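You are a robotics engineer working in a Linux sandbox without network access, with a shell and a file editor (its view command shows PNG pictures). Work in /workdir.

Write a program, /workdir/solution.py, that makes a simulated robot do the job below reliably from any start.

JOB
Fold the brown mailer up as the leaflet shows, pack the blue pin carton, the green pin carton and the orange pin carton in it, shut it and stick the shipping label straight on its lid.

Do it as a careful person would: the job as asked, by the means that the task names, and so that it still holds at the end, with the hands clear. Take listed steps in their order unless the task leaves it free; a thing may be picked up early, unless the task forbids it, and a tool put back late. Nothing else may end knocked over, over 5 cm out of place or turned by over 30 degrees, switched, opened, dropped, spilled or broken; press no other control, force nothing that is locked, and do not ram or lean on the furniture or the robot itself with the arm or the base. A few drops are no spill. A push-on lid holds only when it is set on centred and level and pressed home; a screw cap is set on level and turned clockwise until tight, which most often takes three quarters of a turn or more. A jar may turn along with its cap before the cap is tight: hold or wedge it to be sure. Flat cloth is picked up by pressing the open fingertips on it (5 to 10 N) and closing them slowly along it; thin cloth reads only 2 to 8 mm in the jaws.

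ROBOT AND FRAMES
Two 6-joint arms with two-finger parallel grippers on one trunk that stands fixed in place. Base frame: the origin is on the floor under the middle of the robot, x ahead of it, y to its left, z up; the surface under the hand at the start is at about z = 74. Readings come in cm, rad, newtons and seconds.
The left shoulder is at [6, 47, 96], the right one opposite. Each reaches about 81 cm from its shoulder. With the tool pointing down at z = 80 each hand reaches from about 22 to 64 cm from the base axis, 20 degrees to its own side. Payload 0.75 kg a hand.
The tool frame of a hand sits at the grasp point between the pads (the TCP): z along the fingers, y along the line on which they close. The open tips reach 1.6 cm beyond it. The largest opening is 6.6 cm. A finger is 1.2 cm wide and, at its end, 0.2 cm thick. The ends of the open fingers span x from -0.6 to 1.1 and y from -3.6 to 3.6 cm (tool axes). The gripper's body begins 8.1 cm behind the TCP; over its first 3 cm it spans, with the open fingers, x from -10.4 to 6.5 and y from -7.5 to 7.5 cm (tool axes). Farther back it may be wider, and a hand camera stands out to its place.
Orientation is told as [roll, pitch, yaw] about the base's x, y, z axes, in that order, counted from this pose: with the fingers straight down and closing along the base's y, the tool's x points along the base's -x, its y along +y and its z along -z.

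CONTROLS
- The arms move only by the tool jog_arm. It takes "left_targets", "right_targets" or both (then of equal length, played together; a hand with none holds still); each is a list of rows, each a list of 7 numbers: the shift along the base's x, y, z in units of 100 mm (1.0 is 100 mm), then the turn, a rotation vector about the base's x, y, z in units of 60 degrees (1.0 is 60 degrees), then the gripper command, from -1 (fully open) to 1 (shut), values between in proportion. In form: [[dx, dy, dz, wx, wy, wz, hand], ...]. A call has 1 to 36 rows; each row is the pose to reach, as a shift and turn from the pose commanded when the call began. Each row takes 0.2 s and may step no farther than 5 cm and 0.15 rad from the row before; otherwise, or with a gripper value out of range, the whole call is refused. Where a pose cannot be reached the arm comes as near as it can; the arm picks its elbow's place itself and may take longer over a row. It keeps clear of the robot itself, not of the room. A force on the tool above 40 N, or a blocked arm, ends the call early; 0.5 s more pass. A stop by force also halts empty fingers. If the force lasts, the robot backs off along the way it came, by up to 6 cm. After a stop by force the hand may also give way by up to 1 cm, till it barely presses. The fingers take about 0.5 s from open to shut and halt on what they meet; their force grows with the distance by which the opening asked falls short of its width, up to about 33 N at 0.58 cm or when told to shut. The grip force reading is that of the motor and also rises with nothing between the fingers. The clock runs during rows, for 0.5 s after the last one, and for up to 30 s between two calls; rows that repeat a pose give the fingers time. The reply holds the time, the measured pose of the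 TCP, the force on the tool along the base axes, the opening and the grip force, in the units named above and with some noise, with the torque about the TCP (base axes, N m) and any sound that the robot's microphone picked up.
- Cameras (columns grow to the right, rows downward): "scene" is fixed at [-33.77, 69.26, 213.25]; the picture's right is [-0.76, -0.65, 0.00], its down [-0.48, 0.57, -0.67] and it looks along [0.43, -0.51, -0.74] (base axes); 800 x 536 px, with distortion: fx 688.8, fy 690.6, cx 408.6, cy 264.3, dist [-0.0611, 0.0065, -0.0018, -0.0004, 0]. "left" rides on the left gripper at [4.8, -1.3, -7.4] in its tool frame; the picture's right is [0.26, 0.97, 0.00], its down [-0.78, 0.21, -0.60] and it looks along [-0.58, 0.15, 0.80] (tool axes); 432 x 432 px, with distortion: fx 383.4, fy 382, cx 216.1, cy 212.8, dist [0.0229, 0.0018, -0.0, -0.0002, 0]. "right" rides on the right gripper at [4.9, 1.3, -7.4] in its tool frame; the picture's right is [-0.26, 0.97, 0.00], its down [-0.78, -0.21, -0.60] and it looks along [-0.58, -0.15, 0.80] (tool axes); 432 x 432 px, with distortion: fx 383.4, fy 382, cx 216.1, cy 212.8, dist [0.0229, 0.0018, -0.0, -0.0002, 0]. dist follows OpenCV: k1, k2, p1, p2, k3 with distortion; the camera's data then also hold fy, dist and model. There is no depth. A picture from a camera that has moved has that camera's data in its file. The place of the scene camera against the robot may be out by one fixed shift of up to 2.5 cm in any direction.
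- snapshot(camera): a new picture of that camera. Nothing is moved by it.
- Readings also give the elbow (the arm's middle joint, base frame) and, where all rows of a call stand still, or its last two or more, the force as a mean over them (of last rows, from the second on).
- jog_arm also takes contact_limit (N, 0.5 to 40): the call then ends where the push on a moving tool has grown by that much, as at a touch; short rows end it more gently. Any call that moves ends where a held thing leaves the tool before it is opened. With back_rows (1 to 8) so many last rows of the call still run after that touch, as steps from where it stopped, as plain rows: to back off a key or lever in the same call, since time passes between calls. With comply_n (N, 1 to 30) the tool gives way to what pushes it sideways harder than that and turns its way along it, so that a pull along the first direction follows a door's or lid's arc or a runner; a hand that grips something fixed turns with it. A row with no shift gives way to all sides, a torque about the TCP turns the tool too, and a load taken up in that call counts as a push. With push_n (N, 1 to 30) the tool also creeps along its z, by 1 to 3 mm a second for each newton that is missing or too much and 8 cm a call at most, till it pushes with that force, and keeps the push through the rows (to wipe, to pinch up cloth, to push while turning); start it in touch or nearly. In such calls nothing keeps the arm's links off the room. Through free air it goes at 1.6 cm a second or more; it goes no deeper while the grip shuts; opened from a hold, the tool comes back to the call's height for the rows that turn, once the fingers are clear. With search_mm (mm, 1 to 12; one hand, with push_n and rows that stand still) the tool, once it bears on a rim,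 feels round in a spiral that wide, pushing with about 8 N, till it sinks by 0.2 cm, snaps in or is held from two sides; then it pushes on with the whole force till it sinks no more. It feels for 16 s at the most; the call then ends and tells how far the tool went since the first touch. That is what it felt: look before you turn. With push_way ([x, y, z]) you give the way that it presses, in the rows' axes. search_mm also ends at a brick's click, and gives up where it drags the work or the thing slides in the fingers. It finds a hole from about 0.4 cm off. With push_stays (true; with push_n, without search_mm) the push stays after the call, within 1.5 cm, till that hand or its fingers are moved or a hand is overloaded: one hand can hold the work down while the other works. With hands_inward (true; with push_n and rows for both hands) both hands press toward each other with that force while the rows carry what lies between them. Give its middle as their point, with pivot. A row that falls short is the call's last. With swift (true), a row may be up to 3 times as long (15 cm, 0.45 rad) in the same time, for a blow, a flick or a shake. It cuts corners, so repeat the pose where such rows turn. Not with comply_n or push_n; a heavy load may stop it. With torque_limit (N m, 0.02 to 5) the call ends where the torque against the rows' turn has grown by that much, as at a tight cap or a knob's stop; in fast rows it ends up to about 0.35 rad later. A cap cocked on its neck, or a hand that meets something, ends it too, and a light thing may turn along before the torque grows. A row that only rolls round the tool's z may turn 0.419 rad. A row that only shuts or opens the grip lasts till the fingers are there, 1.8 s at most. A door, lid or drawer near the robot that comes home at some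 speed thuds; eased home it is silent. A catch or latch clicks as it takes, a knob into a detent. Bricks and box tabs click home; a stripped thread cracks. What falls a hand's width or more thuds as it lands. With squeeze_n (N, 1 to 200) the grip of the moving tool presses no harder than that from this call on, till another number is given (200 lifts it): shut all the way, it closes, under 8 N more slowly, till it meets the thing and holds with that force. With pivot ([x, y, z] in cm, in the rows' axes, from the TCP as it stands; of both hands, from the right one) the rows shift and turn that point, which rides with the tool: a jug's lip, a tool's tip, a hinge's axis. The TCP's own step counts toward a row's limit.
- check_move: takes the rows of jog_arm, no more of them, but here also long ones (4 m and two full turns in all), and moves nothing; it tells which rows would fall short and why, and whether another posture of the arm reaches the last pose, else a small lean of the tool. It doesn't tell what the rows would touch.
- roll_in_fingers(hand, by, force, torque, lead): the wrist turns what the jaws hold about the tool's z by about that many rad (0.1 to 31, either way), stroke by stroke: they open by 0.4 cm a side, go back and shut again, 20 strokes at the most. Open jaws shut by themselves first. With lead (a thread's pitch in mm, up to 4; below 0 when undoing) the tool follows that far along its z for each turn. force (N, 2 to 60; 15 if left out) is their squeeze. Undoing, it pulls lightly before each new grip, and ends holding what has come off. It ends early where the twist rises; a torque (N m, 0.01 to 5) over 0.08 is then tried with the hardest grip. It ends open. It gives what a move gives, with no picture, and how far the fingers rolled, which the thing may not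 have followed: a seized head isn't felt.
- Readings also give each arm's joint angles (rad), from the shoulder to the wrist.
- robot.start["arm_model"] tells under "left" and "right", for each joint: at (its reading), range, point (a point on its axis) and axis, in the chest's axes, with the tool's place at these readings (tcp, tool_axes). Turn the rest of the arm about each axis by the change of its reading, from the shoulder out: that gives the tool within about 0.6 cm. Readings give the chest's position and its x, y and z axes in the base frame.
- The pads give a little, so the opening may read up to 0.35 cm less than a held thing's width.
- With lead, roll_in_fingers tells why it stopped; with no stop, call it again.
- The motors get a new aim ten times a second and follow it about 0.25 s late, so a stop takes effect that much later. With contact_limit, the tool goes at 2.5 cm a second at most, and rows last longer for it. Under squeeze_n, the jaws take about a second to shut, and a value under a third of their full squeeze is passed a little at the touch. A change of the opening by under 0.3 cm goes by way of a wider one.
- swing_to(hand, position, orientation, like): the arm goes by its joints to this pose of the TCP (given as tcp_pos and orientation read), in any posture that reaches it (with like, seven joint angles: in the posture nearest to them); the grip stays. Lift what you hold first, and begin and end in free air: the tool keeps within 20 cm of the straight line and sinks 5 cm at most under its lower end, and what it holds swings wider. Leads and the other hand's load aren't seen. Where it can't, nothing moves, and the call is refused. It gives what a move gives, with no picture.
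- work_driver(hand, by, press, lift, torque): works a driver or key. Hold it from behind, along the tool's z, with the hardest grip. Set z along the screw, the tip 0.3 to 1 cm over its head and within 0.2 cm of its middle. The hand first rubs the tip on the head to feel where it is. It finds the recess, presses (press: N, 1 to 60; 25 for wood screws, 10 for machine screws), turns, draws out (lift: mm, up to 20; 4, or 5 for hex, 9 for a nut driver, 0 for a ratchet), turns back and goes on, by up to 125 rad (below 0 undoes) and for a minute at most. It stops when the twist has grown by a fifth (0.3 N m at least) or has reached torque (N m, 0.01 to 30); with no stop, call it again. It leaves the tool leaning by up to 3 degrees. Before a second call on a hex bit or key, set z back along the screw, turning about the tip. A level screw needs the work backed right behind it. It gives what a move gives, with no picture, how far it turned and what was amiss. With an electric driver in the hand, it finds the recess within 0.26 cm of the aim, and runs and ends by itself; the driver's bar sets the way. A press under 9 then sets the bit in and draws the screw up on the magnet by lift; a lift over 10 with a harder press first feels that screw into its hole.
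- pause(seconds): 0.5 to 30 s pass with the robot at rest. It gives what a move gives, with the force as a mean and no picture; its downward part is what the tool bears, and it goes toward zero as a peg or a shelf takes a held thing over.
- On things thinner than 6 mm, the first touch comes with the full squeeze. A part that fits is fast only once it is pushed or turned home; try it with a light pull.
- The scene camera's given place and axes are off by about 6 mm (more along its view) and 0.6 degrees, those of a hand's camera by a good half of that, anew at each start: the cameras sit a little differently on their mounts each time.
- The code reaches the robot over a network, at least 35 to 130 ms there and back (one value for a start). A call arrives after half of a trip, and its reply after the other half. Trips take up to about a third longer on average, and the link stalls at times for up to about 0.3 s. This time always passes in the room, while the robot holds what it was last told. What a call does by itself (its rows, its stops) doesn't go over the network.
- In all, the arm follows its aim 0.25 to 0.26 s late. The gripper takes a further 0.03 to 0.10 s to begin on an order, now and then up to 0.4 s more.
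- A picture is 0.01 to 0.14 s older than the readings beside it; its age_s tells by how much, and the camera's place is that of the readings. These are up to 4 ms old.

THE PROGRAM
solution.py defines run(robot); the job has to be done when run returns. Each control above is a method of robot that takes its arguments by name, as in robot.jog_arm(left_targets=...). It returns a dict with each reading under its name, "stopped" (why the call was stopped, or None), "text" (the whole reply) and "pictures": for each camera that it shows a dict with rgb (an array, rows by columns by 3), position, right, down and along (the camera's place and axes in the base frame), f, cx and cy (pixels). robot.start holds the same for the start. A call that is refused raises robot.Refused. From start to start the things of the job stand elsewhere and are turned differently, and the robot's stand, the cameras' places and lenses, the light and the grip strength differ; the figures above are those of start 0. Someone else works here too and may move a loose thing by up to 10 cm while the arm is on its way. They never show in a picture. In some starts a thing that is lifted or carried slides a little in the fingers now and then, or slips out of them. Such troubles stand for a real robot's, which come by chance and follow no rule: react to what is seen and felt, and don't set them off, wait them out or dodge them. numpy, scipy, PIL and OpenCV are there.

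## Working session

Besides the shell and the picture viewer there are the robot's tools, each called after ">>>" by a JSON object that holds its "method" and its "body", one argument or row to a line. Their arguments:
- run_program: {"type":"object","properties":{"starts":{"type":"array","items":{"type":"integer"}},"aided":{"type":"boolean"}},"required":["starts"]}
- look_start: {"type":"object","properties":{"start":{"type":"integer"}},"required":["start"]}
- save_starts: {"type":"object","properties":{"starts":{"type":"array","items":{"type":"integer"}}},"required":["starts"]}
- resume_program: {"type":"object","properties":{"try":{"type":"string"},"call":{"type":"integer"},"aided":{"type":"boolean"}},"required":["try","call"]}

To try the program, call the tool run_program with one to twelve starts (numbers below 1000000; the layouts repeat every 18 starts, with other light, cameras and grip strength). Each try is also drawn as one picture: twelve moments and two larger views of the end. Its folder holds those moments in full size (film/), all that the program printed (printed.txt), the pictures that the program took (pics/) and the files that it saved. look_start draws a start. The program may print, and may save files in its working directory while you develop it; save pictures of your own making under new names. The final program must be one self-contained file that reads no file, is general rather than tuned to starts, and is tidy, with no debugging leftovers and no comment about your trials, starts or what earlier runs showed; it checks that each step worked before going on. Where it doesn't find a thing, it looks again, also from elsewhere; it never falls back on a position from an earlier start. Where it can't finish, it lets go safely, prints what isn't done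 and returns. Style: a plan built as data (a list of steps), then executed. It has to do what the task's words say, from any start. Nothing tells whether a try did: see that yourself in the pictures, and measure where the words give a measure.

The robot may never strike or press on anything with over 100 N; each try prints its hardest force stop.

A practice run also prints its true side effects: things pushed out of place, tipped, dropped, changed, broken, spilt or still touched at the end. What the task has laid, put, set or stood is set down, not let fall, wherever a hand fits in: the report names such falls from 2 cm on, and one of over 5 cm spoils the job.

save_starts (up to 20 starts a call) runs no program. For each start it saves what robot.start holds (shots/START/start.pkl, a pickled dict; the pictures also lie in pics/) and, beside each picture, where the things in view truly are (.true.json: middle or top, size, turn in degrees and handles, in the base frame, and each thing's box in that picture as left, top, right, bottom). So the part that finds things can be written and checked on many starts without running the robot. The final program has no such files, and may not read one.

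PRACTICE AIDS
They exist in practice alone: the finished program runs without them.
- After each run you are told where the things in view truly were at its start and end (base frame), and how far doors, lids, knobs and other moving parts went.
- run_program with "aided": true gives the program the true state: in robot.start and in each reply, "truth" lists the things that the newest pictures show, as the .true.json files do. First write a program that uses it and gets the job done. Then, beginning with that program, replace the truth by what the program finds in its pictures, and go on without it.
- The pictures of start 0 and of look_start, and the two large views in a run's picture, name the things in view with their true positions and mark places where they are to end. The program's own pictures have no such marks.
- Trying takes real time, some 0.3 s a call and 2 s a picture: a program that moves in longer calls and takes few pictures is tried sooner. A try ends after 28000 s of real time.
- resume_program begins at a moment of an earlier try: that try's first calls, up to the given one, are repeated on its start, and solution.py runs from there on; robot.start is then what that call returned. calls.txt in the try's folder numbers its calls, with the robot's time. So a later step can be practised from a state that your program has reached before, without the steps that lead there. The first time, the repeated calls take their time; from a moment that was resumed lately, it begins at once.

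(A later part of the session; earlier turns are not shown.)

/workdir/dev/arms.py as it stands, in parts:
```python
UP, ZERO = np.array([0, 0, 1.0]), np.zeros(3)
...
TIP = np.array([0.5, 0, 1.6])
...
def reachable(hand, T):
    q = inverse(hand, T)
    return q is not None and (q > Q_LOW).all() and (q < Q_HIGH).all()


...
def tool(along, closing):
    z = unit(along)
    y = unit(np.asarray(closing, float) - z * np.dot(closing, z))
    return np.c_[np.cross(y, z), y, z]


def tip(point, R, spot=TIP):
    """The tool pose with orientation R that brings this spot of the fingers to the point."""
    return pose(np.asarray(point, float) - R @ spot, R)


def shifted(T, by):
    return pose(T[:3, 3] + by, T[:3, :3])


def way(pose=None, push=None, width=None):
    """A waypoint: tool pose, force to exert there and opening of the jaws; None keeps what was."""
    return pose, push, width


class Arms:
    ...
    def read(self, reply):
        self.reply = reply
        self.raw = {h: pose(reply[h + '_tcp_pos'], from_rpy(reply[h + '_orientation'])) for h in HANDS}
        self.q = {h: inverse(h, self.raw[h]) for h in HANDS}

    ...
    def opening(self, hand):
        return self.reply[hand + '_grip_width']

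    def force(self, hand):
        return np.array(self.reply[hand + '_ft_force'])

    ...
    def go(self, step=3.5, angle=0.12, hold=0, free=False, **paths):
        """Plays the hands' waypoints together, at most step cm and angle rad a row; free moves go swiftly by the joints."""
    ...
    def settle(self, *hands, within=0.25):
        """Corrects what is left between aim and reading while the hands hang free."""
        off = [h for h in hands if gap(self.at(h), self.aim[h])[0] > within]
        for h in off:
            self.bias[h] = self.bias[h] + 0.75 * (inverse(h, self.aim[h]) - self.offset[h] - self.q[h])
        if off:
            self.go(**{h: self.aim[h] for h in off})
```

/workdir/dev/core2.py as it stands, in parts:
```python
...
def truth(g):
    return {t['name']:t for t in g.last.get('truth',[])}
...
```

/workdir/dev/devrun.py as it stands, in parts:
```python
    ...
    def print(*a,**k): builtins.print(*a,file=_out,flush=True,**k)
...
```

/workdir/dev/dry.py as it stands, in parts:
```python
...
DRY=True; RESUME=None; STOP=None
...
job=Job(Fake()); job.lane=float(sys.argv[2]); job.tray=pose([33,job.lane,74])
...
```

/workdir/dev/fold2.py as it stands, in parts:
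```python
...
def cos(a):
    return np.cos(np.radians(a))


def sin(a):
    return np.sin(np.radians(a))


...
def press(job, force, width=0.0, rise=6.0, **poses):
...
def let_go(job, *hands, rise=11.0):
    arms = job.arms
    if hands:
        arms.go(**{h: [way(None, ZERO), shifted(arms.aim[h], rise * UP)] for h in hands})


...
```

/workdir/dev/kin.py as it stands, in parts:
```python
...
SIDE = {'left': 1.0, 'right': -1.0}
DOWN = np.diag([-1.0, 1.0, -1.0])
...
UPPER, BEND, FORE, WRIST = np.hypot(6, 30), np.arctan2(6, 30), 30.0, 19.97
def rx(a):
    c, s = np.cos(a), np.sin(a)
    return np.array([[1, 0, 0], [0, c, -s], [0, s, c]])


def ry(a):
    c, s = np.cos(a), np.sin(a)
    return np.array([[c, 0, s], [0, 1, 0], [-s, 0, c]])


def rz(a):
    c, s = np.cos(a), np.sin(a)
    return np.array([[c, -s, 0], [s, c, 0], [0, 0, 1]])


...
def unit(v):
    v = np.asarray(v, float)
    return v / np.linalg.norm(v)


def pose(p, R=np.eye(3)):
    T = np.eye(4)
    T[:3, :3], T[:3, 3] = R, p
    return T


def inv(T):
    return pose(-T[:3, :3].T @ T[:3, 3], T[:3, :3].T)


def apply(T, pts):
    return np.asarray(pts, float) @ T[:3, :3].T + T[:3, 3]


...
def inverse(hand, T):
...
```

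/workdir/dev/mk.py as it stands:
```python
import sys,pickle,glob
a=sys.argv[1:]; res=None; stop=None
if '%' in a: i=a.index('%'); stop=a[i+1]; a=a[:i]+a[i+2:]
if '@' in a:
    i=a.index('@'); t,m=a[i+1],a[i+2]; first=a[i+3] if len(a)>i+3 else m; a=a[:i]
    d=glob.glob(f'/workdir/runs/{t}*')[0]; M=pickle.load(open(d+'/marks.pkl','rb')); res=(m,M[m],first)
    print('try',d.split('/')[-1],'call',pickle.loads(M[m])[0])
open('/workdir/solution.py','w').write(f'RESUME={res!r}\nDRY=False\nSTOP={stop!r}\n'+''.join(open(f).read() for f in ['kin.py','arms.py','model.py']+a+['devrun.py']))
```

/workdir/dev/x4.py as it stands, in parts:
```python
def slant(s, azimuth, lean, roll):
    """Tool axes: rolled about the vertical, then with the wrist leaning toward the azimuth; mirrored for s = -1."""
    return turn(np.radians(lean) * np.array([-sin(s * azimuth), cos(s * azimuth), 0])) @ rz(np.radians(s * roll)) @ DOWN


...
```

```bash
cd /workdir; cat $(ls -d runs/* | tail -1)/out.txt | sed -E 's/ (Lo|Lt|Li|Lfe|Lbe|Ro|Rt|Ri|Rfe|Rbe)[=~][0-9-]+//g' | cut -c1-200
```

```text
== fold_tuck_left call 212 t 372.8
[214] pinched l: e[-0.17  0.25 -0.39] F[-2.  2. -0.] w0.21 | [38.4, 2.8, 74.1] y1 t0 front~82 back=88
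[215] lid l: e[ 0.19  0.41 -0.34] F[-1.  4.  8.] w0.21 | [38.6, 2.5, 74.1] y1 t0 front=83 back=91 lid=39 tuck=3 Lw=-6
[216] lid back l: e[-0.36 -0.06 -0.42] F[-4.  0.  4.] w0.21 | [38.6, 2.4, 74.1] y1 t0 front~83 back=91 lid=-10 tuck=-2
[217] tuck 40 l: e[-0.44 -0.13 -0.5 ] F[ 3. -1.  0.] w0.32 | [39.8, 2.3, 74.1] y-3 t0 front=83 back=91 lid=7 tuck=21
[218] tuck 120 l: e[-0.29 -0.13 -0.1 ] F[-4.  2.  6.] w0.21 | [39.8, 2.3, 74.1] y-3 t0 front=83 back=91 lid=5 tuck=108
[220] look | [39.8, 2.3, 74.1] y-3 t0 front=83 back~93 lid=4 tuck=54
== start_wings call 220 t 393.5
[222] pinched l: e[ 0.05  0.24 -0.33] F[-5.  3.  1.] w0.21 r: e[0.55 0.03 0.61] F[-1. -3. -0.] w0.21 | [39.6, 2.4, 74.1] y-4 t0 front~83 back~91 lid~4 tuck~54
[223] wings l: e[ 0.08  0.41 -0.32] F[-2.  4.  0.] w0.21 r: e[0.56 0.06 0.54] F[-1. -2.  1.] w0.21 | [39.5, 2.4, 74.1] y-4 t0 front~83 back~91 lid~4 tuck~54 Lw=61 Rw=59
[225] look | [39.5, 2.4, 74.1] y-4 t0 front~83 back~91 lid~4 tuck~54 Lw=29 Rw=27
== guide_wings call 225 t 405.1
[227] in l: e[ 0.49  1.07 -0.42] F[-4.  5.  0.] w3.67 r: e[ 0.81 -0.5   0.29] F[-4. -5.  1.] w3.67 | [39.6, 2.3, 74.1] y-4 t0 front~83 back~91 lid=9 tuck=54 Lw=101 Rw=104
[228] lid 25 l: e[ 0.55  0.83 -0.36] F[ 5.  1. -2.] w3.46 r: e[ 0.93 -0.35  0.25] F[ 5.  0. -2.] w3.51 | [39.6, 2.3, 74.1] y-4 t0 front~83 back~91 lid=25 tuck~54 Lw=106 Rw=105
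[229] lid 52 l: e[ 0.57  0.74 -0.27] F[ 5. -0. -2.] w3.51 r: e[ 1.14 -0.58  0.39] F[ 4. -0. -1.] w3.53 | [39.6, 2.3, 74.1] y-4 t0 front~83 back~91 lid~25 tuck~54 Lw=108 Rw=101
[231] look | [39.4, 2.3, 74.1] y-5 t0 front~83 back~91 lid=29 tuck~54 Lw=87 Rw~87
== shut_lid_left call 231 t 417.2
[233] tuck bent l: e[-0.82 -0.26 -0.18] F[-5.  3.  5.] w3.74 | [39.4, 2.3, 74.1] y-5 t0 front=83 back=91 lid=52 tuck=111 Lw=88 Rw~87
[234] tuck in l: e[-0.35 -0.08  0.08] F[-2. -1.  3.] w4.2 | [39.5, 2.3, 74.1] y-5 t0 front=83 back=91 lid=61 tuck=113 Lw=89 Rw~87
[235] lower l: e[ 0.24 -0.05  0.41] F[-1.  2.  4.] w3.89 | [39.5, 2.3, 74.1] y-5 t0 front=83 back=91 lid=68 tuck=100 Lw=89 Rw~87
[236] shut l: e[ 0.01  0.39 -0.03] F[-1.  5. 22.] w0.84 | [39.5, 2.3, 74.1] y-5 t0 front=83 back=91 lid=91 tuck=88 Lw=89 Rw~87
[239] look | [39.5, 2.3, 74.1] y-5 t0 front=83 back=91 lid=91 tuck=88 Lw~89 Rw~87
== end call 239 t 440.8
```

View /workdir/runs/064_start7/film.png

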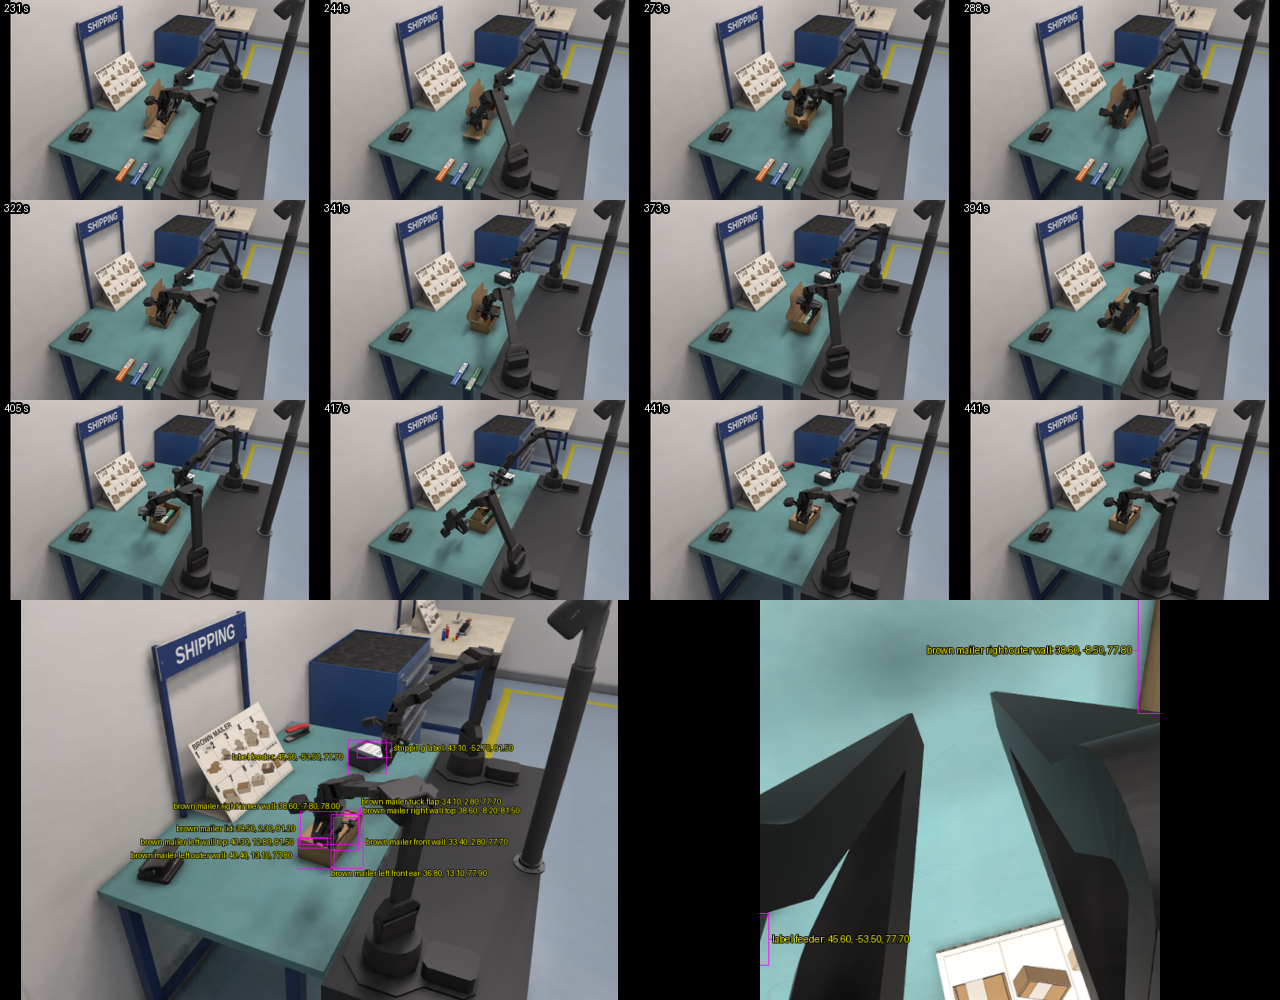

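```bash
cd /workdir; python3 - <<'EOF'
import json,glob
for s in range(18):
    d={}
    for f in glob.glob(f'shots/{s}/pics/*.true.json'):
        j=json.load(open(f)); 
        for t in (j if isinstance(j,list) else j.get('things',j)): d[t['name']]=t
    print(s,[(n,d[n].get('centre'),d[n].get('yaw'),d[n].get('size')) for n in d if 'label' in n])
print(d.get('shipping label'), d.get('label feeder'))
EOF
```

```text
0 [('shipping label', [36.9, -55.5, 81.5], -114.0, [7.6, 11.4, 0.0])]
1 [('shipping label', [36.4, -45.0, 81.5], -81.0, [7.6, 11.4, 0.0])]
2 [('shipping label', [49.5, -32.1, 81.5], -67.0, [7.6, 11.4, 0.0])]
3 [('shipping label', [51.3, -38.6, 81.5], -57.0, [7.6, 11.4, 0.0])]
4 [('shipping label', [50.0, -43.7, 81.5], -75.0, [7.6, 11.4, 0.0])]
5 [('shipping label', [45.7, -34.4, 81.5], -85.0, [7.6, 11.4, 0.0])]
6 [('shipping label', [49.2, -41.2, 81.5], -60.0, [7.6, 11.4, 0.0])]
7 [('shipping label', [43.1, -52.7, 81.5], -108.0, [7.6, 11.4, 0.0])]
8 [('shipping label', [34.5, -42.2, 81.5], -65.0, [7.6, 11.4, 0.0])]
9 [('shipping label', [37.0, -44.2, 81.5], -124.0, [7.6, 11.4, 0.0])]
10 [('shipping label', [35.6, -43.1, 81.5], -113.0, [7.6, 11.4, 0.0])]
11 [('shipping label', [43.8, -36.7, 81.5], -71.0, [7.6, 11.4, 0.0])]
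12 [('shipping label', [45.0, -49.7, 81.5], -93.0, [7.6, 11.4, 0.0])]
13 [('shipping label', [32.5, -36.3, 81.5], -60.0, [7.6, 11.4, 0.0])]
14 [('shipping label', [54.0, -44.8, 81.5], -108.0, [7.6, 11.4, 0.0])]
15 [('shipping label', [37.1, -48.0, 81.5], -118.0, [7.6, 11.4, 0.0])]
16 [('shipping label', [48.9, -43.1, 81.5], -59.0, [7.6, 11.4, 0.0])]
17 [('shipping label', [44.6, -33.7, 81.5], -91.0, [7.6, 11.4, 0.0])]
{'name': 'shipping label', 'centre': [44.6, -33.7, 81.5], 'size': [7.6, 11.4, 0.0], 'yaw': -91.0, 'tilt': 0, 'foot_top_z': [81.4, 81.6]} None
```

```bash
cd /workdir/dev; cat > x8.py <<'EOF'


def camera_at(job, hand, eye, target, up):
    """tool pose for camera at eye looking at target"""
    s = SIDE[hand]
    C = np.array([[0.26 * s, 0.97, 0], [-0.78, 0.21 * s, -0.6], [-0.58, 0.15 * s, 0.8]]).T
    z = unit(np.array(target) - eye); x = unit(np.cross(z, up)); W = np.c_[x, np.cross(z, x), z]
    Uu, _, Vt = np.linalg.svd(W @ C.T); R = Uu @ Vt
    return pose(np.array(eye) - R @ [4.87, -1.3 * s, -7.4], R)


def peek(job):
    arms = job.arms
    for T in (pose([33, -50, 93], ry(-0.5) @ rz(np.pi * 0.0) @ DOWN), pose([40, -36, 90], rx(-0.9) @ rz(np.pi / 2) @ DOWN), pose([30, -48, 86], ry(-1.0) @ rz(-0.2) @ DOWN)):
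        if reachable('right', T):
            arms.go(free=True, right=way(T, ZERO, 6.6)); arms.robot.snapshot(camera='right')
        else: print('no', T)
    arms.robot.snapshot(camera='scene')


PLAN = PLAN + [(peek,)]
EOF
python3 mk.py fold2.py x1.py x4.py x7.py x8.py @ 064 end peek; ls /workdir/pics | head -50
```

```text
try 064_start7 call 239
a.png
blank.png
leaf.png
m0.png
m1.png
m2.png
```

>>> {"method": "resume_program", "body": {
  "try": "064_start7",
  "call": 239,
  "aided": true
}}

```text
start 7: the program ran to its end; ended at 450 s after 7 calls; force stops 0; side effects: none; picture: runs/065_start7/film.png
truly, at the start (base frame, cm): brown mailer middle [34.5, -1.0, 74.1], turned -88.0 degrees; blue pin carton middle [51.0, 28.6, 74.8], turned -180.0 degrees; brown mailer inside top [34.9, -1.0, 74.3], turned -88.0 degrees; green pin carton middle [52.8, 21.8, 74.8], turned -9.0 degrees; orange pin carton middle [55.2, 35.8, 74.8], turned -17.0 degrees; shipping label middle [43.1, -52.7, 81.5], turned -108.0 degrees; brown mailer right outer wall middle [35.1, -15.5, 74.1], turned to -0.0 degrees (shut 90.0, open 0.0); brown mailer left inner wall middle [33.7, 21.4, 74.1], turned to 0.0 degrees (shut 90.0, open 0.0); brown mailer right front ear middle [25.8, -14.4, 74.1], turned to -0.0 degrees (shut 90.0, open 0.0); brown mailer left wall top middle [33.8, 17.5, 74.1], turned to 0.0 degrees (shut 90.0, open 0.0); brown mailer right wall top middle [35.2, -19.5, 74.1], turned to 0.0 degrees (shut 90.0, open 0.0); brown mailer front wall middle [25.2, -1.4, 74.1], turned to -0.0 degrees (shut 90.0, open 0.0); brown mailer right back ear middle [44.2, -13.7, 74.1], turned to 0.0 degrees (shut 90.0, open 0.0); brown mailer left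 outer wall middle [34.0, 13.5, 74.1], turned to -0.0 degrees (shut 90.0, open 0.0); brown mailer back wall middle [43.8, -0.7, 74.1], turned to -0.0 degrees (shut 90.0, open 0.0); brown mailer left back ear middle [43.2, 12.3, 74.1], turned to 0.0 degrees (shut 90.0, open 0.0)
truly, at the end (base frame, cm): brown mailer middle [39.5, 2.3, 74.1], turned -95.0 degrees; blue pin carton middle [37.7, 1.9, 76.7], turned -97.0 degrees; green pin carton middle [38.0, 1.8, 78.3], turned 84.0 degrees; orange pin carton middle [37.5, 1.8, 75.1], turned -94.0 degrees; shipping label middle [43.1, -52.7, 81.5], turned -108.0 degrees; label feeder middle [45.6, -53.5, 77.7], turned -108.0 degrees; brown mailer left wall top middle [40.3, 12.8, 81.5], turned to 81.7 degrees (shut 90.0, open 0.0); brown mailer left front ear middle [36.8, 13.1, 77.9], turned to 89.9 degrees (shut 90.0, open 0.0); brown mailer left outer wall middle [40.4, 13.1, 77.8], turned to 89.7 degrees (shut 90.0, open 0.0); brown mailer front wall middle [33.4, 2.8, 77.7], turned to 82.8 degrees (shut 90.0, open 0.0); brown mailer lid middle [39.5, 2.3, 81.2], turned to 91.4 degrees (shut 90.0, open 0.0); brown mailer tuck flap middle [34.1, 2.8, 77.7], turned to 88.1 degrees (shut 90.0, open 0.0); brown mailer back wall middle [45.0, 1.8, 77.8], turned to 91.0 degrees (shut 90.0, open 0.0); brown mailer right wall top middle [38.6, -8.2, 81.5], turned to 81.0 degrees (shut 90.0, open 0.0); brown mailer right front ear middle [35.0, -7.8, 77.9], turned to 89.9 degrees (shut 90.0, open 0.0); brown mailer right lid wing middle [38.8, -7.4, 78.5], turned to 89.2 degrees (shut 90.0, open 0.0)
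truly, parts that move: brown mailer right outer wall turns from 90 (shut) to 0 (open) degrees: -0 at the start, -0 to 89.7 on the way, 89.7 at the end; brown mailer left inner wall turns from 90 (shut) to 0 (open) degrees: 0 at the start, 0 to 0 on the way, 0 at the end; brown mailer right front ear turns from 90 (shut) to 0 (open) degrees: -0 at the start, -0 to 89.9 on the way, 89.9 at the end; brown mailer left wall top turns from 90 (shut) to 0 (open) degrees: 0 at the start, 0 to 82.2 on the way, 81.7 at the end; brown mailer right wall top turns from 90 (shut) to 0 (open) degrees: 0 at the start, 0 to 81.8 on the way, 81 at the end; brown mailer front wall turns from 90 (shut) to 0 (open) degrees: -0 at the start, -0 to 82.8 on the way, 82.8 at the end; brown mailer right back ear turns from 90 (shut) to 0 (open) degrees: 0 at the start, 0 to 0 on the way, 0 at the end; brown mailer left outer wall turns from 90 (shut) to 0 (open) degrees: -0 at the start, -0 to 89.7 on the way, 89.7 at the end
```

```bash
cd /workdir; cat $(ls -d runs/* | tail -1)/out.txt | cut -c1-200; ls $(ls -d runs/* | tail -1)/pics; cat mont.py
```

```text
== peek call 239 t 440.9
   ! 244 ["right hand out of reach, approached as far as the arm can: row 18 (row 18: the arm would meet the robot's body; short by 0.5 cm and 0.122 rad)"]
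== end call 246 t 449.7
293_scene.json
293_scene.png
295_right.json
295_right.png
297_right.json
297_right.png
299_right.json
299_right.png
300_scene.json
300_scene.png
import sys
from PIL import Image, ImageDraw
def mont(files,out,cols=3,scale=1.0):
    ims=[Image.open(f).convert('RGB') for f in files]
    w=max(i.width for i in ims);h=max(i.height for i in ims)
    w=int(w*scale);h=int(h*scale)
    rows=(len(ims)+cols-1)//cols
    W=Image.new('RGB',(w*cols,h*rows))
    for k,(i,f) in enumerate(zip(ims,files)):
        i=i.resize((int(i.width*scale),int(i.height*scale)),Image.LANCZOS)
        ImageDraw.Draw(i).text((3,3),f.split('/')[-1],fill=(255,255,0))
        W.paste(i,((k%cols)*w,(k//cols)*h))
    W.save(out)
if __name__=='__main__':
    mont(sys.argv[4:],sys.argv[1],int(sys.argv[2]),float(sys.argv[3]))
```

```bash
cd /workdir; python3 mont.py pics/a.png 3 1.0 runs/065_start7/pics/29[579]_right.png
```

```text
(no output)
```

View /workdir/pics/a.png

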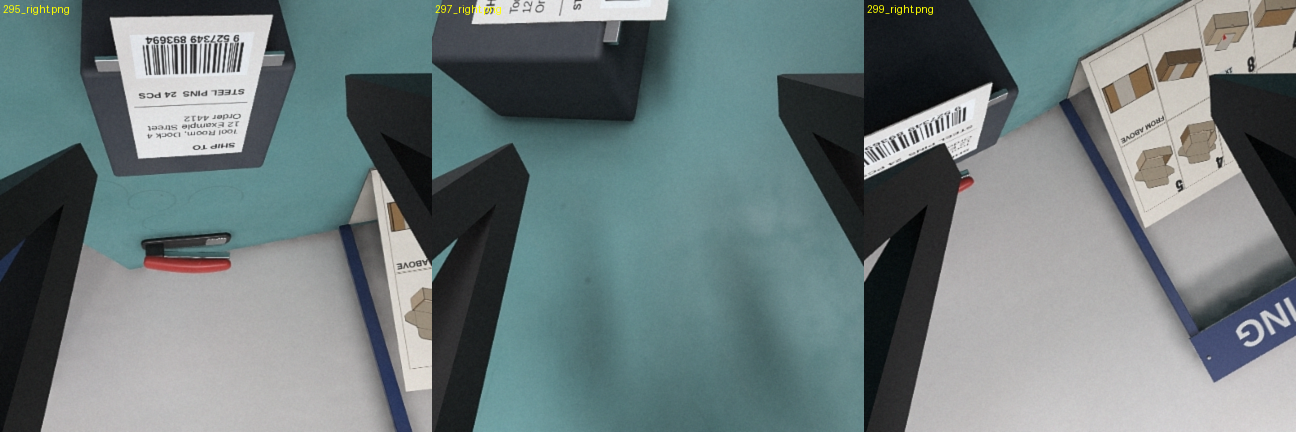

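View /workdir/pics/leaf.png

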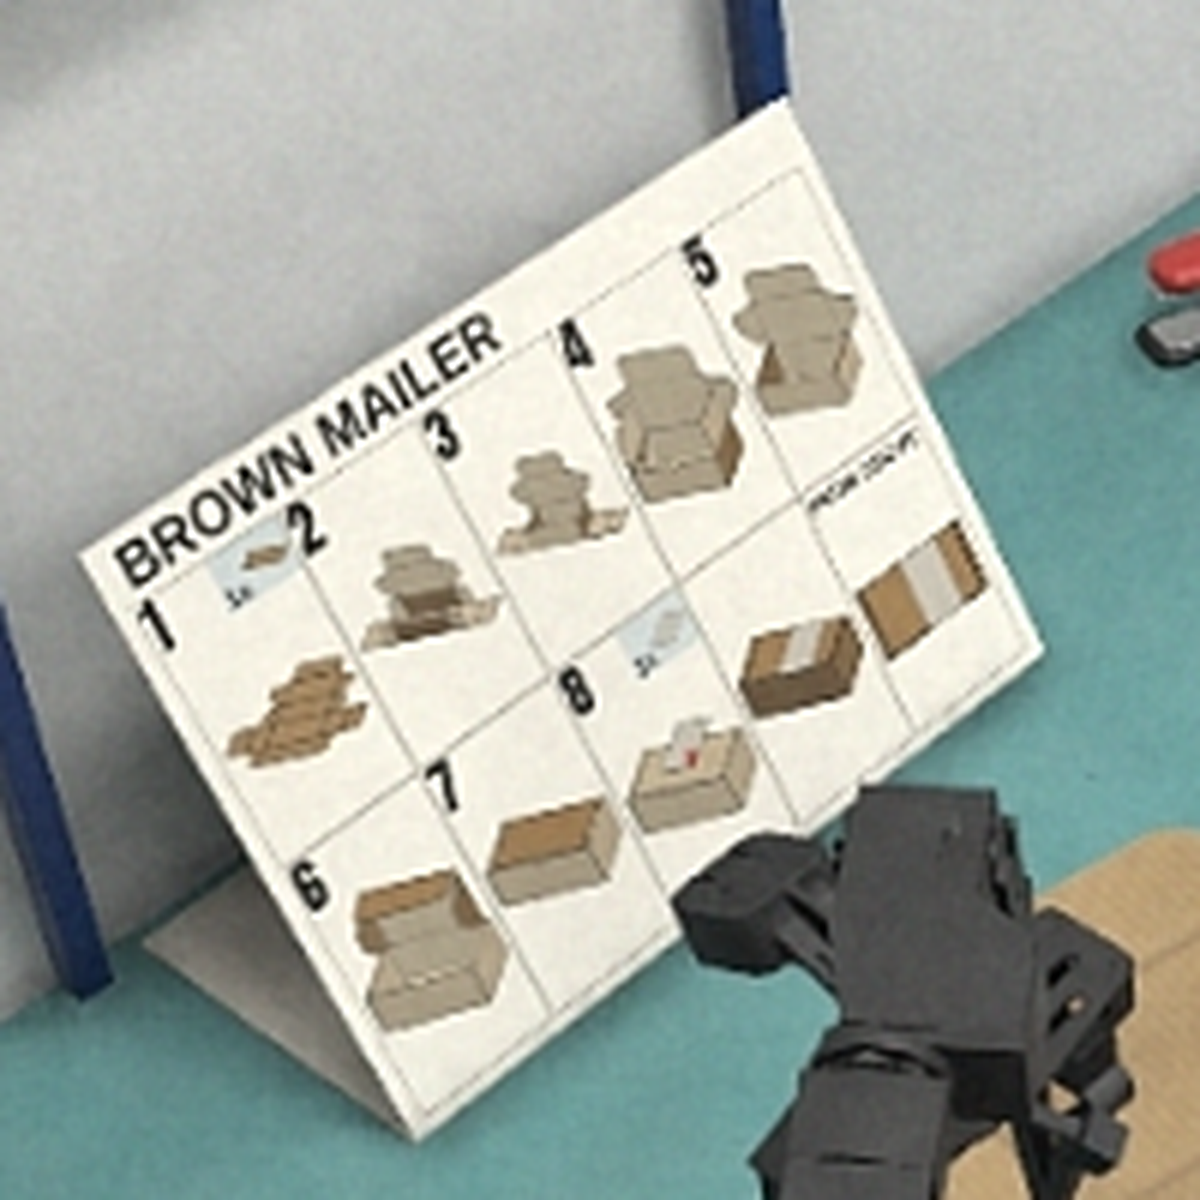

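```bash
cd /workdir/dev; cat > o7.py <<'EOF'
exec(open('/workdir/dev/srch.py').read())
L=[(36.9,-55.5,-114),(36.4,-45,-81),(49.5,-32.1,-67),(51.3,-38.6,-57),(50,-43.7,-75),(45.7,-34.4,-85),(49.2,-41.2,-60),(43.1,-52.7,-108),(34.5,-42.2,-65),(37,-44.2,-124),(35.6,-43.1,-113),(43.8,-36.7,-71),(45,-49.7,-93),(32.5,-36.3,-60),(54,-44.8,-108),(37.1,-48,-118),(48.9,-43.1,-59),(44.6,-33.7,-91),(39.5,2,-90),(38,6,-90)]
for az,e in itertools.product((30,45,60,75),(20,30,45)):
  for fl in(1,-1):
    D=[];Q=[];pl=[];fd=[]
    for x,y,yaw in L:
        F=pose([x,y,81.5],rz(np.radians(yaw+90))); R=tool([cos(az)*cos(e),sin(az)*cos(e),-sin(e)],fl*UP)
        T=F@tip([-4.4,-2.4,0],R); q=inverse('right',T); Q.append(q); D.append(np.linalg.norm(T[:3,3]-T[:3,2]*WRIST-[6,-47,96]))
        P=handpts(T,2.5); pl.append(min(np.hypot(np.maximum(P[:,0]-19,0),np.maximum(P[:,2]-83,0)).min(),P[:,2].min()-74))
        P=apply(inv(F),P); fd.append(np.linalg.norm(np.maximum(np.abs(P-[2.9,0,-3.8])-[5.9,6,3.75],0),axis=1).min())
    Q=np.array(Q); print(az,e,fl,'d',np.round([min(D),max(D)]),'q2',Q[:,2].max().round(2),'q3',Q[:,3].min().round(1),Q[:,3].max().round(1),'q4',Q[:,4].min().round(1),Q[:,4].max().round(1),'q5',Q[:,5].min().round(1),Q[:,5].max().round(1),'plate',np.round(min(pl),1),'feeder',np.round(fd[0],1))
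T=pose([30,-48,86],ry(-1.0)@rz(-0.2)@DOWN); print(inverse('right',T))
import pickle
r=pickle.load(open('/workdir/runs/065_start7/log.pkl','rb'))[5][2]; print(r['right_joint angles'],r['right_tcp_pos'],r['right_orientation'])
EOF
python3 o7.py
```

```text
30 20 1 d [ 8. 42.] q2 3.06 q3 -2.5 3.1 q4 0.9 2.2 q5 -2.1 -1.1 plate 0.0 feeder 1.5
30 20 -1 d [ 9. 43.] q2 3.06 q3 -2.9 2.9 q4 0.9 2.1 q5 1.0 2.0 plate 0.0 feeder 1.4
30 30 1 d [ 7. 43.] q2 3.1 q3 -2.6 3.1 q4 0.7 1.6 q5 -2.3 -0.9 plate 0.0 feeder 1.3
30 30 -1 d [ 7. 43.] q2 3.1 q3 -3.0 3.0 q4 0.7 1.5 q5 0.8 2.2 plate 0.0 feeder 1.3
30 45 1 d [10. 45.] q2 3.02 q3 -2.6 3.1 q4 0.3 0.9 q5 -3.0 -0.6 plate 0.0 feeder 1.0
30 45 -1 d [10. 46.] q2 3.02 q3 -3.0 3.0 q4 0.3 0.9 q5 0.1 2.5 plate 0.0 feeder 1.0
45 20 1 d [10. 43.] q2 3.02 q3 -2.7 2.8 q4 0.8 1.9 q5 -2.1 -1.0 plate 0.0 feeder 1.3
45 20 -1 d [ 9. 42.] q2 3.03 q3 -2.7 2.9 q4 0.8 2.0 q5 1.0 2.2 plate 0.0 feeder 1.3
45 30 1 d [ 9. 42.] q2 3.05 q3 -2.6 2.9 q4 0.5 1.4 q5 -2.1 -0.9 plate 0.0 feeder 1.3
45 30 -1 d [ 8. 41.] q2 3.06 q3 -2.5 3.0 q4 0.5 1.4 q5 1.1 2.3 plate 0.0 feeder 1.3
45 45 1 d [11. 43.] q2 2.97 q3 -1.7 2.9 q4 0.2 1.1 q5 -3.1 -0.7 plate 0.0 feeder 1.0
45 45 -1 d [10. 43.] q2 2.99 q3 -1.7 3.0 q4 0.2 1.1 q5 0.1 2.5 plate 0.0 feeder 1.0
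60 20 1 d [12. 48.] q2 2.93 q3 -3.1 3.1 q4 0.7 1.6 q5 -2.0 -0.9 plate 0.0 feeder 1.2
60 20 -1 d [12. 47.] q2 2.95 q3 -3.1 3.1 q4 0.7 1.6 q5 1.1 2.2 plate 0.0 feeder 1.1
60 30 1 d [11. 47.] q2 2.96 q3 -3.1 3.0 q4 0.5 1.5 q5 -1.7 -0.8 plate 0.0 feeder 1.3
60 30 -1 d [11. 46.] q2 2.98 q3 -3.0 3.1 q4 0.5 1.5 q5 1.4 2.3 plate 0.0 feeder 1.2
60 45 1 d [13. 46.] q2 2.9 q3 -1.8 2.5 q4 0.0 1.3 q5 -2.9 -0.7 plate 0.6 feeder 1.1
60 45 -1 d [12. 45.] q2 2.93 q3 -1.6 2.8 q4 0.0 1.3 q5 0.1 2.4 plate 0.2 feeder 1.1
75 20 1 d [17. 52.] q2 2.78 q3 0.8 2.6 q4 0.8 1.8 q5 -1.8 -0.9 plate 0.0 feeder 0.5
75 20 -1 d [16. 52.] q2 2.81 q3 0.7 2.7 q4 0.8 1.8 q5 1.3 2.3 plate 0.3 feeder 1.0
75 30 1 d [16. 51.] q2 2.81 q3 0.7 2.5 q4 0.5 1.7 q5 -1.6 -0.8 plate 0.8 feeder 0.6
75 30 -1 d [15. 50.] q2 2.84 q3 0.7 2.5 q4 0.5 1.6 q5 1.5 2.3 plate 0.1 feeder 1.0
75 45 1 d [16. 49.] q2 2.79 q3 0.6 1.7 q4 0.2 1.5 q5 -1.2 -0.1 plate 2.0 feeder 0.8
75 45 -1 d [16. 48.] q2 2.82 q3 0.6 1.7 q4 0.2 1.4 q5 2.0 3.1 plate 1.5 feeder 1.1
[-0.13808509 -0.10439095  3.09798783  2.98729138  0.85357247 -2.91465741]
[-0.602, 0.054, 0.0, 3.019, 2.094, 1.087, -2.782] [30.38, -45.19, 87.04] [0.545, -1.041, -0.197]
```

```bash
cd /workdir/dev; cat > x8.py <<'EOF'


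def camera_at(hand, eye, target, up):
    s = SIDE[hand]
    C = np.array([[0.26 * s, 0.97, 0], [-0.78, 0.21 * s, -0.6], [-0.58, 0.15 * s, 0.8]]).T
    z = unit(np.array(target) - eye); x = unit(np.cross(z, up)); W = np.c_[x, np.cross(z, x), z]
    Uu, _, Vt = np.linalg.svd(W @ C.T); R = Uu @ Vt
    return pose(np.array(eye) - R @ [4.87, -1.3 * s, -7.4], R)


AZ, EL, FL = 55, 35, 1


def label_grip(frame, back=0.0, width=0.0):
    R = tool([cos(AZ) * cos(EL), sin(AZ) * cos(EL), -sin(EL)], FL * UP)
    return frame @ tip(np.array([-4.5, -2.2, 0]) - back * R[:, 2] * [1, 1, 0], R, TIP)


def peep(job, tag):
    if not DRY:
        job.arms.robot.snapshot(camera='left'); job.arms.robot.snapshot(camera='right')
        print(tag, job.arms.robot.truth['shipping label'], job.arms.robot.truth.get('label feeder'), job.arms.force('right'), job.arms.opening('right'))


def take_label(job):
    arms = job.arms
    F = pose([43.1, -52.7, 81.5], rz(np.radians(-18)))
    arms.go(free=True, right=[way(shifted(label_grip(F, 5), 8 * UP), ZERO, 3.0), label_grip(F, 5)], left=way(camera_at('left', np.array([30, -8, 94.0]), [42, -50, 83], -UP), ZERO, 6.6))
    arms.settle('right')
    arms.go(step=1.5, right=label_grip(F))
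    peep(job, 'open')
    arms.go(hold=2, right=[way(None, None, 1.2), way(None, None, 0.0)])
    peep(job, 'shut')
    arms.go(step=0.7, right=label_grip(F @ pose([-1, 0, 3])))
    peep(job, 'up 3')
    arms.go(step=0.7, right=label_grip(F @ pose([-2, 0, 9])))
    peep(job, 'up 9')
    job.label = F


def lay_label(job):
    arms = job.arms
    B = job.tray @ pose([0.1, 0, 7.6])
    arms.go(free=True, left=camera_at('left', apply(B, [-2, 24, 9]), apply(B, [0, 0, 3]), -UP))
    arms.go(right=[label_grip(pose([40, -28, 92])), label_grip(B @ pose([0, 0, 10]))])
    peep(job, 'over')
    arms.go(step=1, right=label_grip(B @ pose([0, 0, 6])))
    peep(job, 'lower')


PLAN = PLAN + [(take_label,), (lay_label,)]
EOF
python3 dry.py fold2.py,x1.py,x4.py,x7.py,x8.py 3 | sed -n '/== take_label/,$p'; python3 mk.py fold2.py x1.py x4.py x7.py x8.py @ 064 end take_label
```

```text
== take_label () 361 # 162
  #163 line 1133 take_label n=10: [r feeder 0.0 finger@9]
  #164 line 1135 take_label n=3: [r feeder 0.0 finger@0]
  #166 line 1139 take_label n=5: [r feeder 0.0 rail@0]
== lay_label () 370 # 167
  #169 line 1150 lay_label n=16: [r sing 0.1 @15] [r lim 0.0 [ 0.96  0.14  2.19 -3.14  0.15 -1.57]@13]
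  #170 line 1152 lay_label n=4: [r sing 0.1 @0]
end 377.4999999999999
try 064_start7 call 239
```

```bash
cd /workdir/dev; sed -i 's/AZ, EL, FL = 55, 35, 1/AZ, EL, FL = 75, 25, 1/' x8.py; python3 dry.py fold2.py,x1.py,x4.py,x7.py,x8.py 3 | sed -n '/== take_label/,$p'; python3 mk.py fold2.py x1.py x4.py x7.py x8.py @ 064 end take_label
```

```text
== take_label () 361 # 162
  #163 line 1133 take_label n=10: [r feeder 0.0 finger@9]
  #164 line 1135 take_label n=4: [r feeder 0.0 finger@0]
  #166 line 1139 take_label n=5: [r feeder 0.0 rail@0]
  #167 line 1141 take_label n=9: [r feeder 0.4 rail@0]
== lay_label () 371 # 167
end 377.6999999999999
try 064_start7 call 239
```

>>> {"method": "resume_program", "body": {
  "try": "064_start7",
  "call": 239,
  "aided": true
}}

```text
start 7: the program ran to its end; ended at 460 s after 20 calls; force stops 0; side effects: po label is still touched; picture: runs/066_start7/film.png
truly, at the start (base frame, cm): brown mailer middle [34.5, -1.0, 74.1], turned -88.0 degrees; blue pin carton middle [51.0, 28.6, 74.8], turned -180.0 degrees; brown mailer inside top [34.9, -1.0, 74.3], turned -88.0 degrees; green pin carton middle [52.8, 21.8, 74.8], turned -9.0 degrees; orange pin carton middle [55.2, 35.8, 74.8], turned -17.0 degrees; shipping label middle [43.1, -52.7, 81.5], turned -108.0 degrees; brown mailer right outer wall middle [35.1, -15.5, 74.1], turned to -0.0 degrees (shut 90.0, open 0.0); brown mailer left inner wall middle [33.7, 21.4, 74.1], turned to 0.0 degrees (shut 90.0, open 0.0); brown mailer right front ear middle [25.8, -14.4, 74.1], turned to -0.0 degrees (shut 90.0, open 0.0); brown mailer left wall top middle [33.8, 17.5, 74.1], turned to 0.0 degrees (shut 90.0, open 0.0); brown mailer right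 wall top middle [35.2, -19.5, 74.1], turned to 0.0 degrees (shut 90.0, open 0.0); brown mailer front wall middle [25.2, -1.4, 74.1], turned to -0.0 degrees (shut 90.0, open 0.0); brown mailer right back ear middle [44.2, -13.7, 74.1], turned to 0.0 degrees (shut 90.0, open 0.0); brown mailer left outer wall middle [34.0, 13.5, 74.1], turned to -0.0 degrees (shut 90.0, open 0.0); brown mailer back wall middle [43.8, -0.7, 74.1], turned to -0.0 degrees (shut 90.0, open 0.0); brown mailer left back ear middle [43.2, 12.3, 74.1], turned to 0.0 degrees (shut 90.0, open 0.0)
truly, at the end (base frame, cm): shipping label middle [39.0, 1.0, 85.4], turned -91.0 degrees; brown mailer left wall top middle [40.3, 12.8, 81.5], turned to 81.7 degrees (shut 90.0, open 0.0); brown mailer lid middle [39.5, 2.3, 81.2], turned to 91.4 degrees (shut 90.0, open 0.0); brown mailer left lid wing middle [40.5, 12.0, 78.5], turned to 89.2 degrees (shut 90.0, open 0.0); brown mailer left outer wall middle [40.4, 13.1, 77.8], turned to 89.7 degrees (shut 90.0, open 0.0); brown mailer right wall top middle [38.6, -8.2, 81.5], turned to 81.0 degrees (shut 90.0, open 0.0); brown mailer left inner wall middle [40.3, 12.4, 78.0], turned to 97.7 degrees (shut 90.0, open 0.0); brown mailer left front ear middle [36.8, 13.1, 77.9], turned to 89.9 degrees (shut 90.0, open 0.0); brown mailer front wall middle [33.4, 2.8, 77.7], turned to 82.8 degrees (shut 90.0, open 0.0); brown mailer tuck flap middle [34.1, 2.8, 77.7], turned to 88.1 degrees (shut 90.0, open 0.0); brown mailer right front ear middle [35.0, -7.8, 77.9], turned to 89.9 degrees (shut 90.0, open 0.0); brown mailer right inner wall middle [38.6, -7.8, 78.0], turned to 98.4 degrees (shut 90.0, open 0.0); brown mailer back wall middle [45.0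, 1.8, 77.8], turned to 91.0 degrees (shut 90.0, open 0.0); hole punch lever middle [80.5, 34.9, 79.8], turned to -0.0 degrees (shut 0.0, open 16.0)
truly, parts that move: brown mailer right outer wall turns from 90 (shut) to 0 (open) degrees: -0 at the start, -0 to 89.7 on the way, 89.7 at the end; brown mailer left inner wall turns from 90 (shut) to 0 (open) degrees: 0 at the start, 0 to 97.7 on the way, 97.7 at the end; brown mailer right front ear turns from 90 (shut) to 0 (open) degrees: -0 at the start, -0 to 89.9 on the way, 89.9 at the end; brown mailer left wall top turns from 90 (shut) to 0 (open) degrees: 0 at the start, 0 to 81.7 on the way, 81.7 at the end; brown mailer right wall top turns from 90 (shut) to 0 (open) degrees: 0 at the start, 0 to 81 on the way, 81 at the end; brown mailer front wall turns from 90 (shut) to 0 (open) degrees: -0 at the start, -0 to 82.8 on the way, 82.8 at the end; brown mailer right back ear turns from 90 (shut) to 0 (open) degrees: 0 at the start, 0 to 0 on the way, 0 at the end; brown mailer left outer wall turns from 90 (shut) to 0 (open) degrees: -0 at the start, -0 to 89.7 on the way, 89.7 at the end
```

```bash
cd /workdir; D=$(ls -d runs/* | tail -1); cat $D/out.txt | cut -c1-300; python3 mont.py pics/a.png 4 0.8 $D/pics/*_left.png $D/pics/*_right.png
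```

```text
== take_label call 239 t 440.9
open {'name': 'shipping label', 'centre': [43.1, -52.7, 81.5], 'size': [7.6, 11.4, 0.0], 'yaw': -108.0, 'tilt': 0, 'foot_top_z': [81.4, 81.6]} {'name': 'label feeder', 'centre': [45.6, -53.5, 77.7], 'size': [12.0, 11.8, 7.5], 'yaw': -108.0, 'tilt': 0, 'foot_top_z': [74.0, 81.5]} [ 1.6 -2.7 -1.9] 3.0
shut {'name': 'shipping label', 'centre': [43.1, -52.7, 82.0], 'size': [7.6, 11.4, 0.0], 'yaw': -108.0, 'tilt': 0, 'foot_top_z': [81.5, 82.6]} {'name': 'label feeder', 'centre': [45.6, -53.5, 77.7], 'size': [12.0, 11.8, 7.5], 'yaw': -108.0, 'tilt': 0, 'foot_top_z': [74.0, 81.5]} [-1.6  3.4  7.7] 0.1
up 3 {'name': 'shipping label', 'centre': [42.0, -52.7, 83.4], 'size': [7.6, 11.4, 0.0], 'yaw': -105.0, 'tilt': 21, 'foot_top_z': [81.5, 85.4]} {'name': 'label feeder', 'centre': [45.6, -53.5, 77.7], 'size': [12.0, 11.8, 7.5], 'yaw': -108.0, 'tilt': 0, 'foot_top_z': [74.0, 81.5]} [ 2.4 -1.2 -3.1] 0.
up 9 {'name': 'shipping label', 'centre': [40.5, -52.9, 87.9], 'size': [7.6, 11.4, 0.0], 'yaw': -103.0, 'tilt': 39, 'foot_top_z': [84.3, 91.4]} {'name': 'label feeder', 'centre': [45.6, -53.5, 77.7], 'size': [12.0, 11.8, 7.5], 'yaw': -108.0, 'tilt': 0, 'foot_top_z': [74.0, 81.5]} [ 2.7 -1.3 -2.8] 0.
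== lay_label call 252 t 451.9
over {'name': 'shipping label', 'centre': [39.1, 0.8, 89.4], 'size': [7.6, 11.4, 0.0], 'yaw': -90.0, 'tilt': 39, 'foot_top_z': [85.8, 92.9]} {'name': 'label feeder', 'centre': [45.6, -53.5, 77.7], 'size': [12.0, 11.8, 7.5], 'yaw': -108.0, 'tilt': 0, 'foot_top_z': [74.0, 81.5]} [-2.2 -2.6  0.5] 0.0
lower {'name': 'shipping label', 'centre': [39.0, 1.0, 85.4], 'size': [7.6, 11.4, 0.0], 'yaw': -91.0, 'tilt': 39, 'foot_top_z': [81.9, 89.0]} {'name': 'label feeder', 'centre': [45.6, -53.5, 77.7], 'size': [12.0, 11.8, 7.5], 'yaw': -108.0, 'tilt': 0, 'foot_top_z': [74.0, 81.5]} [0.9 1.7 2.3] 0.0
== end call 259 t 459.5
```

View /workdir/pics/a.png

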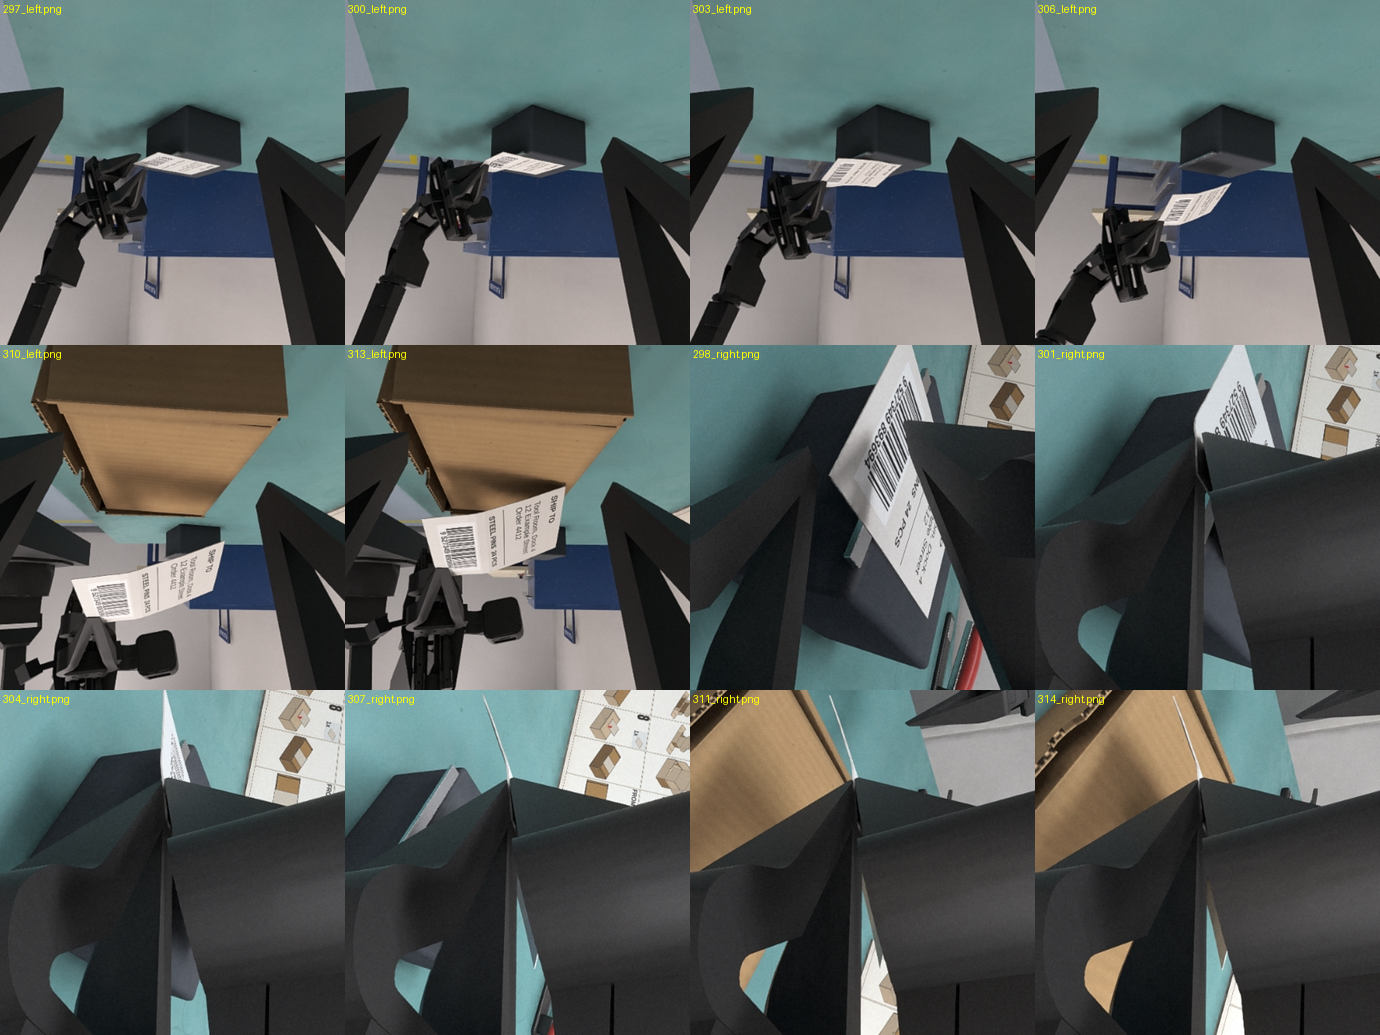

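```bash
cd /workdir/dev; python3 - <<'EOF'
s=open('x8.py').read()
s=s[:s.index('def lay_label')]+'''def lay_label(job):
    arms = job.arms
    B = job.tray @ pose([0.1, 0, 7.5])
    arms.go(free=True, left=camera_at('left', apply(B, [-2, 24, 9]), apply(B, [0, 0, 3]), -UP))
    arms.go(right=[label_grip(pose([40, -28, 92])), label_grip(B @ pose([2.0, 2.2, 8]))])
    arms.settle('right')
    peep(job, 'over')
    for du, dv, z in ((2.0, 2.2, 6), (1.1, 1.3, 4.5), (0.45, 0.6, 3), (0, 0, 1.0)):
        arms.go(step=0.7, right=label_grip(B @ pose([du, dv, z])))
        peep(job, f'lower {z}')


def free_label(job):
    arms = job.arms
    B = job.tray @ pose([0.1, 0, 7.5])
    R = slant(1, 100, 25, 90)
    press(job, 10, 4.0, left=B @ tip([2.0, 2.0, 0], R))
    peep(job, 'pressed')
    arms.go(step=0.5, right=[way(label_grip(B @ pose([0, 0, 1.4])), None, 1.2), way(), label_grip(B @ pose([0, 0, 1.2]), 1.5)])
    peep(job, 'out 1.5')
    arms.go(step=0.5, right=label_grip(B @ pose([0, 0, 1.2]), 4))
    peep(job, 'out 4')
    arms.go(right=label_grip(B @ pose([0, 0, 5]), 10))
    arms.go(free=True, right=way(camera_at('right', apply(B, [-4, -20, 10]), apply(B, [0, 0, 0]), -UP), None, 6.6))
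    peep(job, 'away')
    let_go(job, 'left', rise=6)
    peep(job, 'left up')


PLAN = PLAN + [(take_label,), (lay_label,), (free_label,)]
'''
s=s.replace("print(tag, job.arms.robot.truth['shipping label'], job.arms.robot.truth.get('label feeder'),","t = job.arms.robot.truth['shipping label']; print(tag, apply(inv(job.tray), t['centre']), t['yaw'], t['tilt'], t['foot_top_z'], job.arms.robot.truth['brown mailer']['centre'],")
open('x8.py','w').write(s)
EOF
python3 dry.py fold2.py,x1.py,x4.py,x7.py,x8.py 3 | sed -n '/== lay_label/,$p'; python3 mk.py fold2.py x1.py x4.py x7.py x8.py @ 066 lay_label
```

```text
== lay_label () 371 # 167
== free_label () 382 # 173
  #178 line 1164 free_label n=5: [r front 0.6 finger@4] [r right top 0.4 finger@4] [r right inner 0.6 finger@4]
  #179 line 1166 free_label n=5: [r front 0.6 finger@0] [r right top 0.4 finger@4] [r right inner 0.5 finger@4] [r right outer 0.7 finger@4]
end 396.6999999999998
try 066_start7 call 252
```

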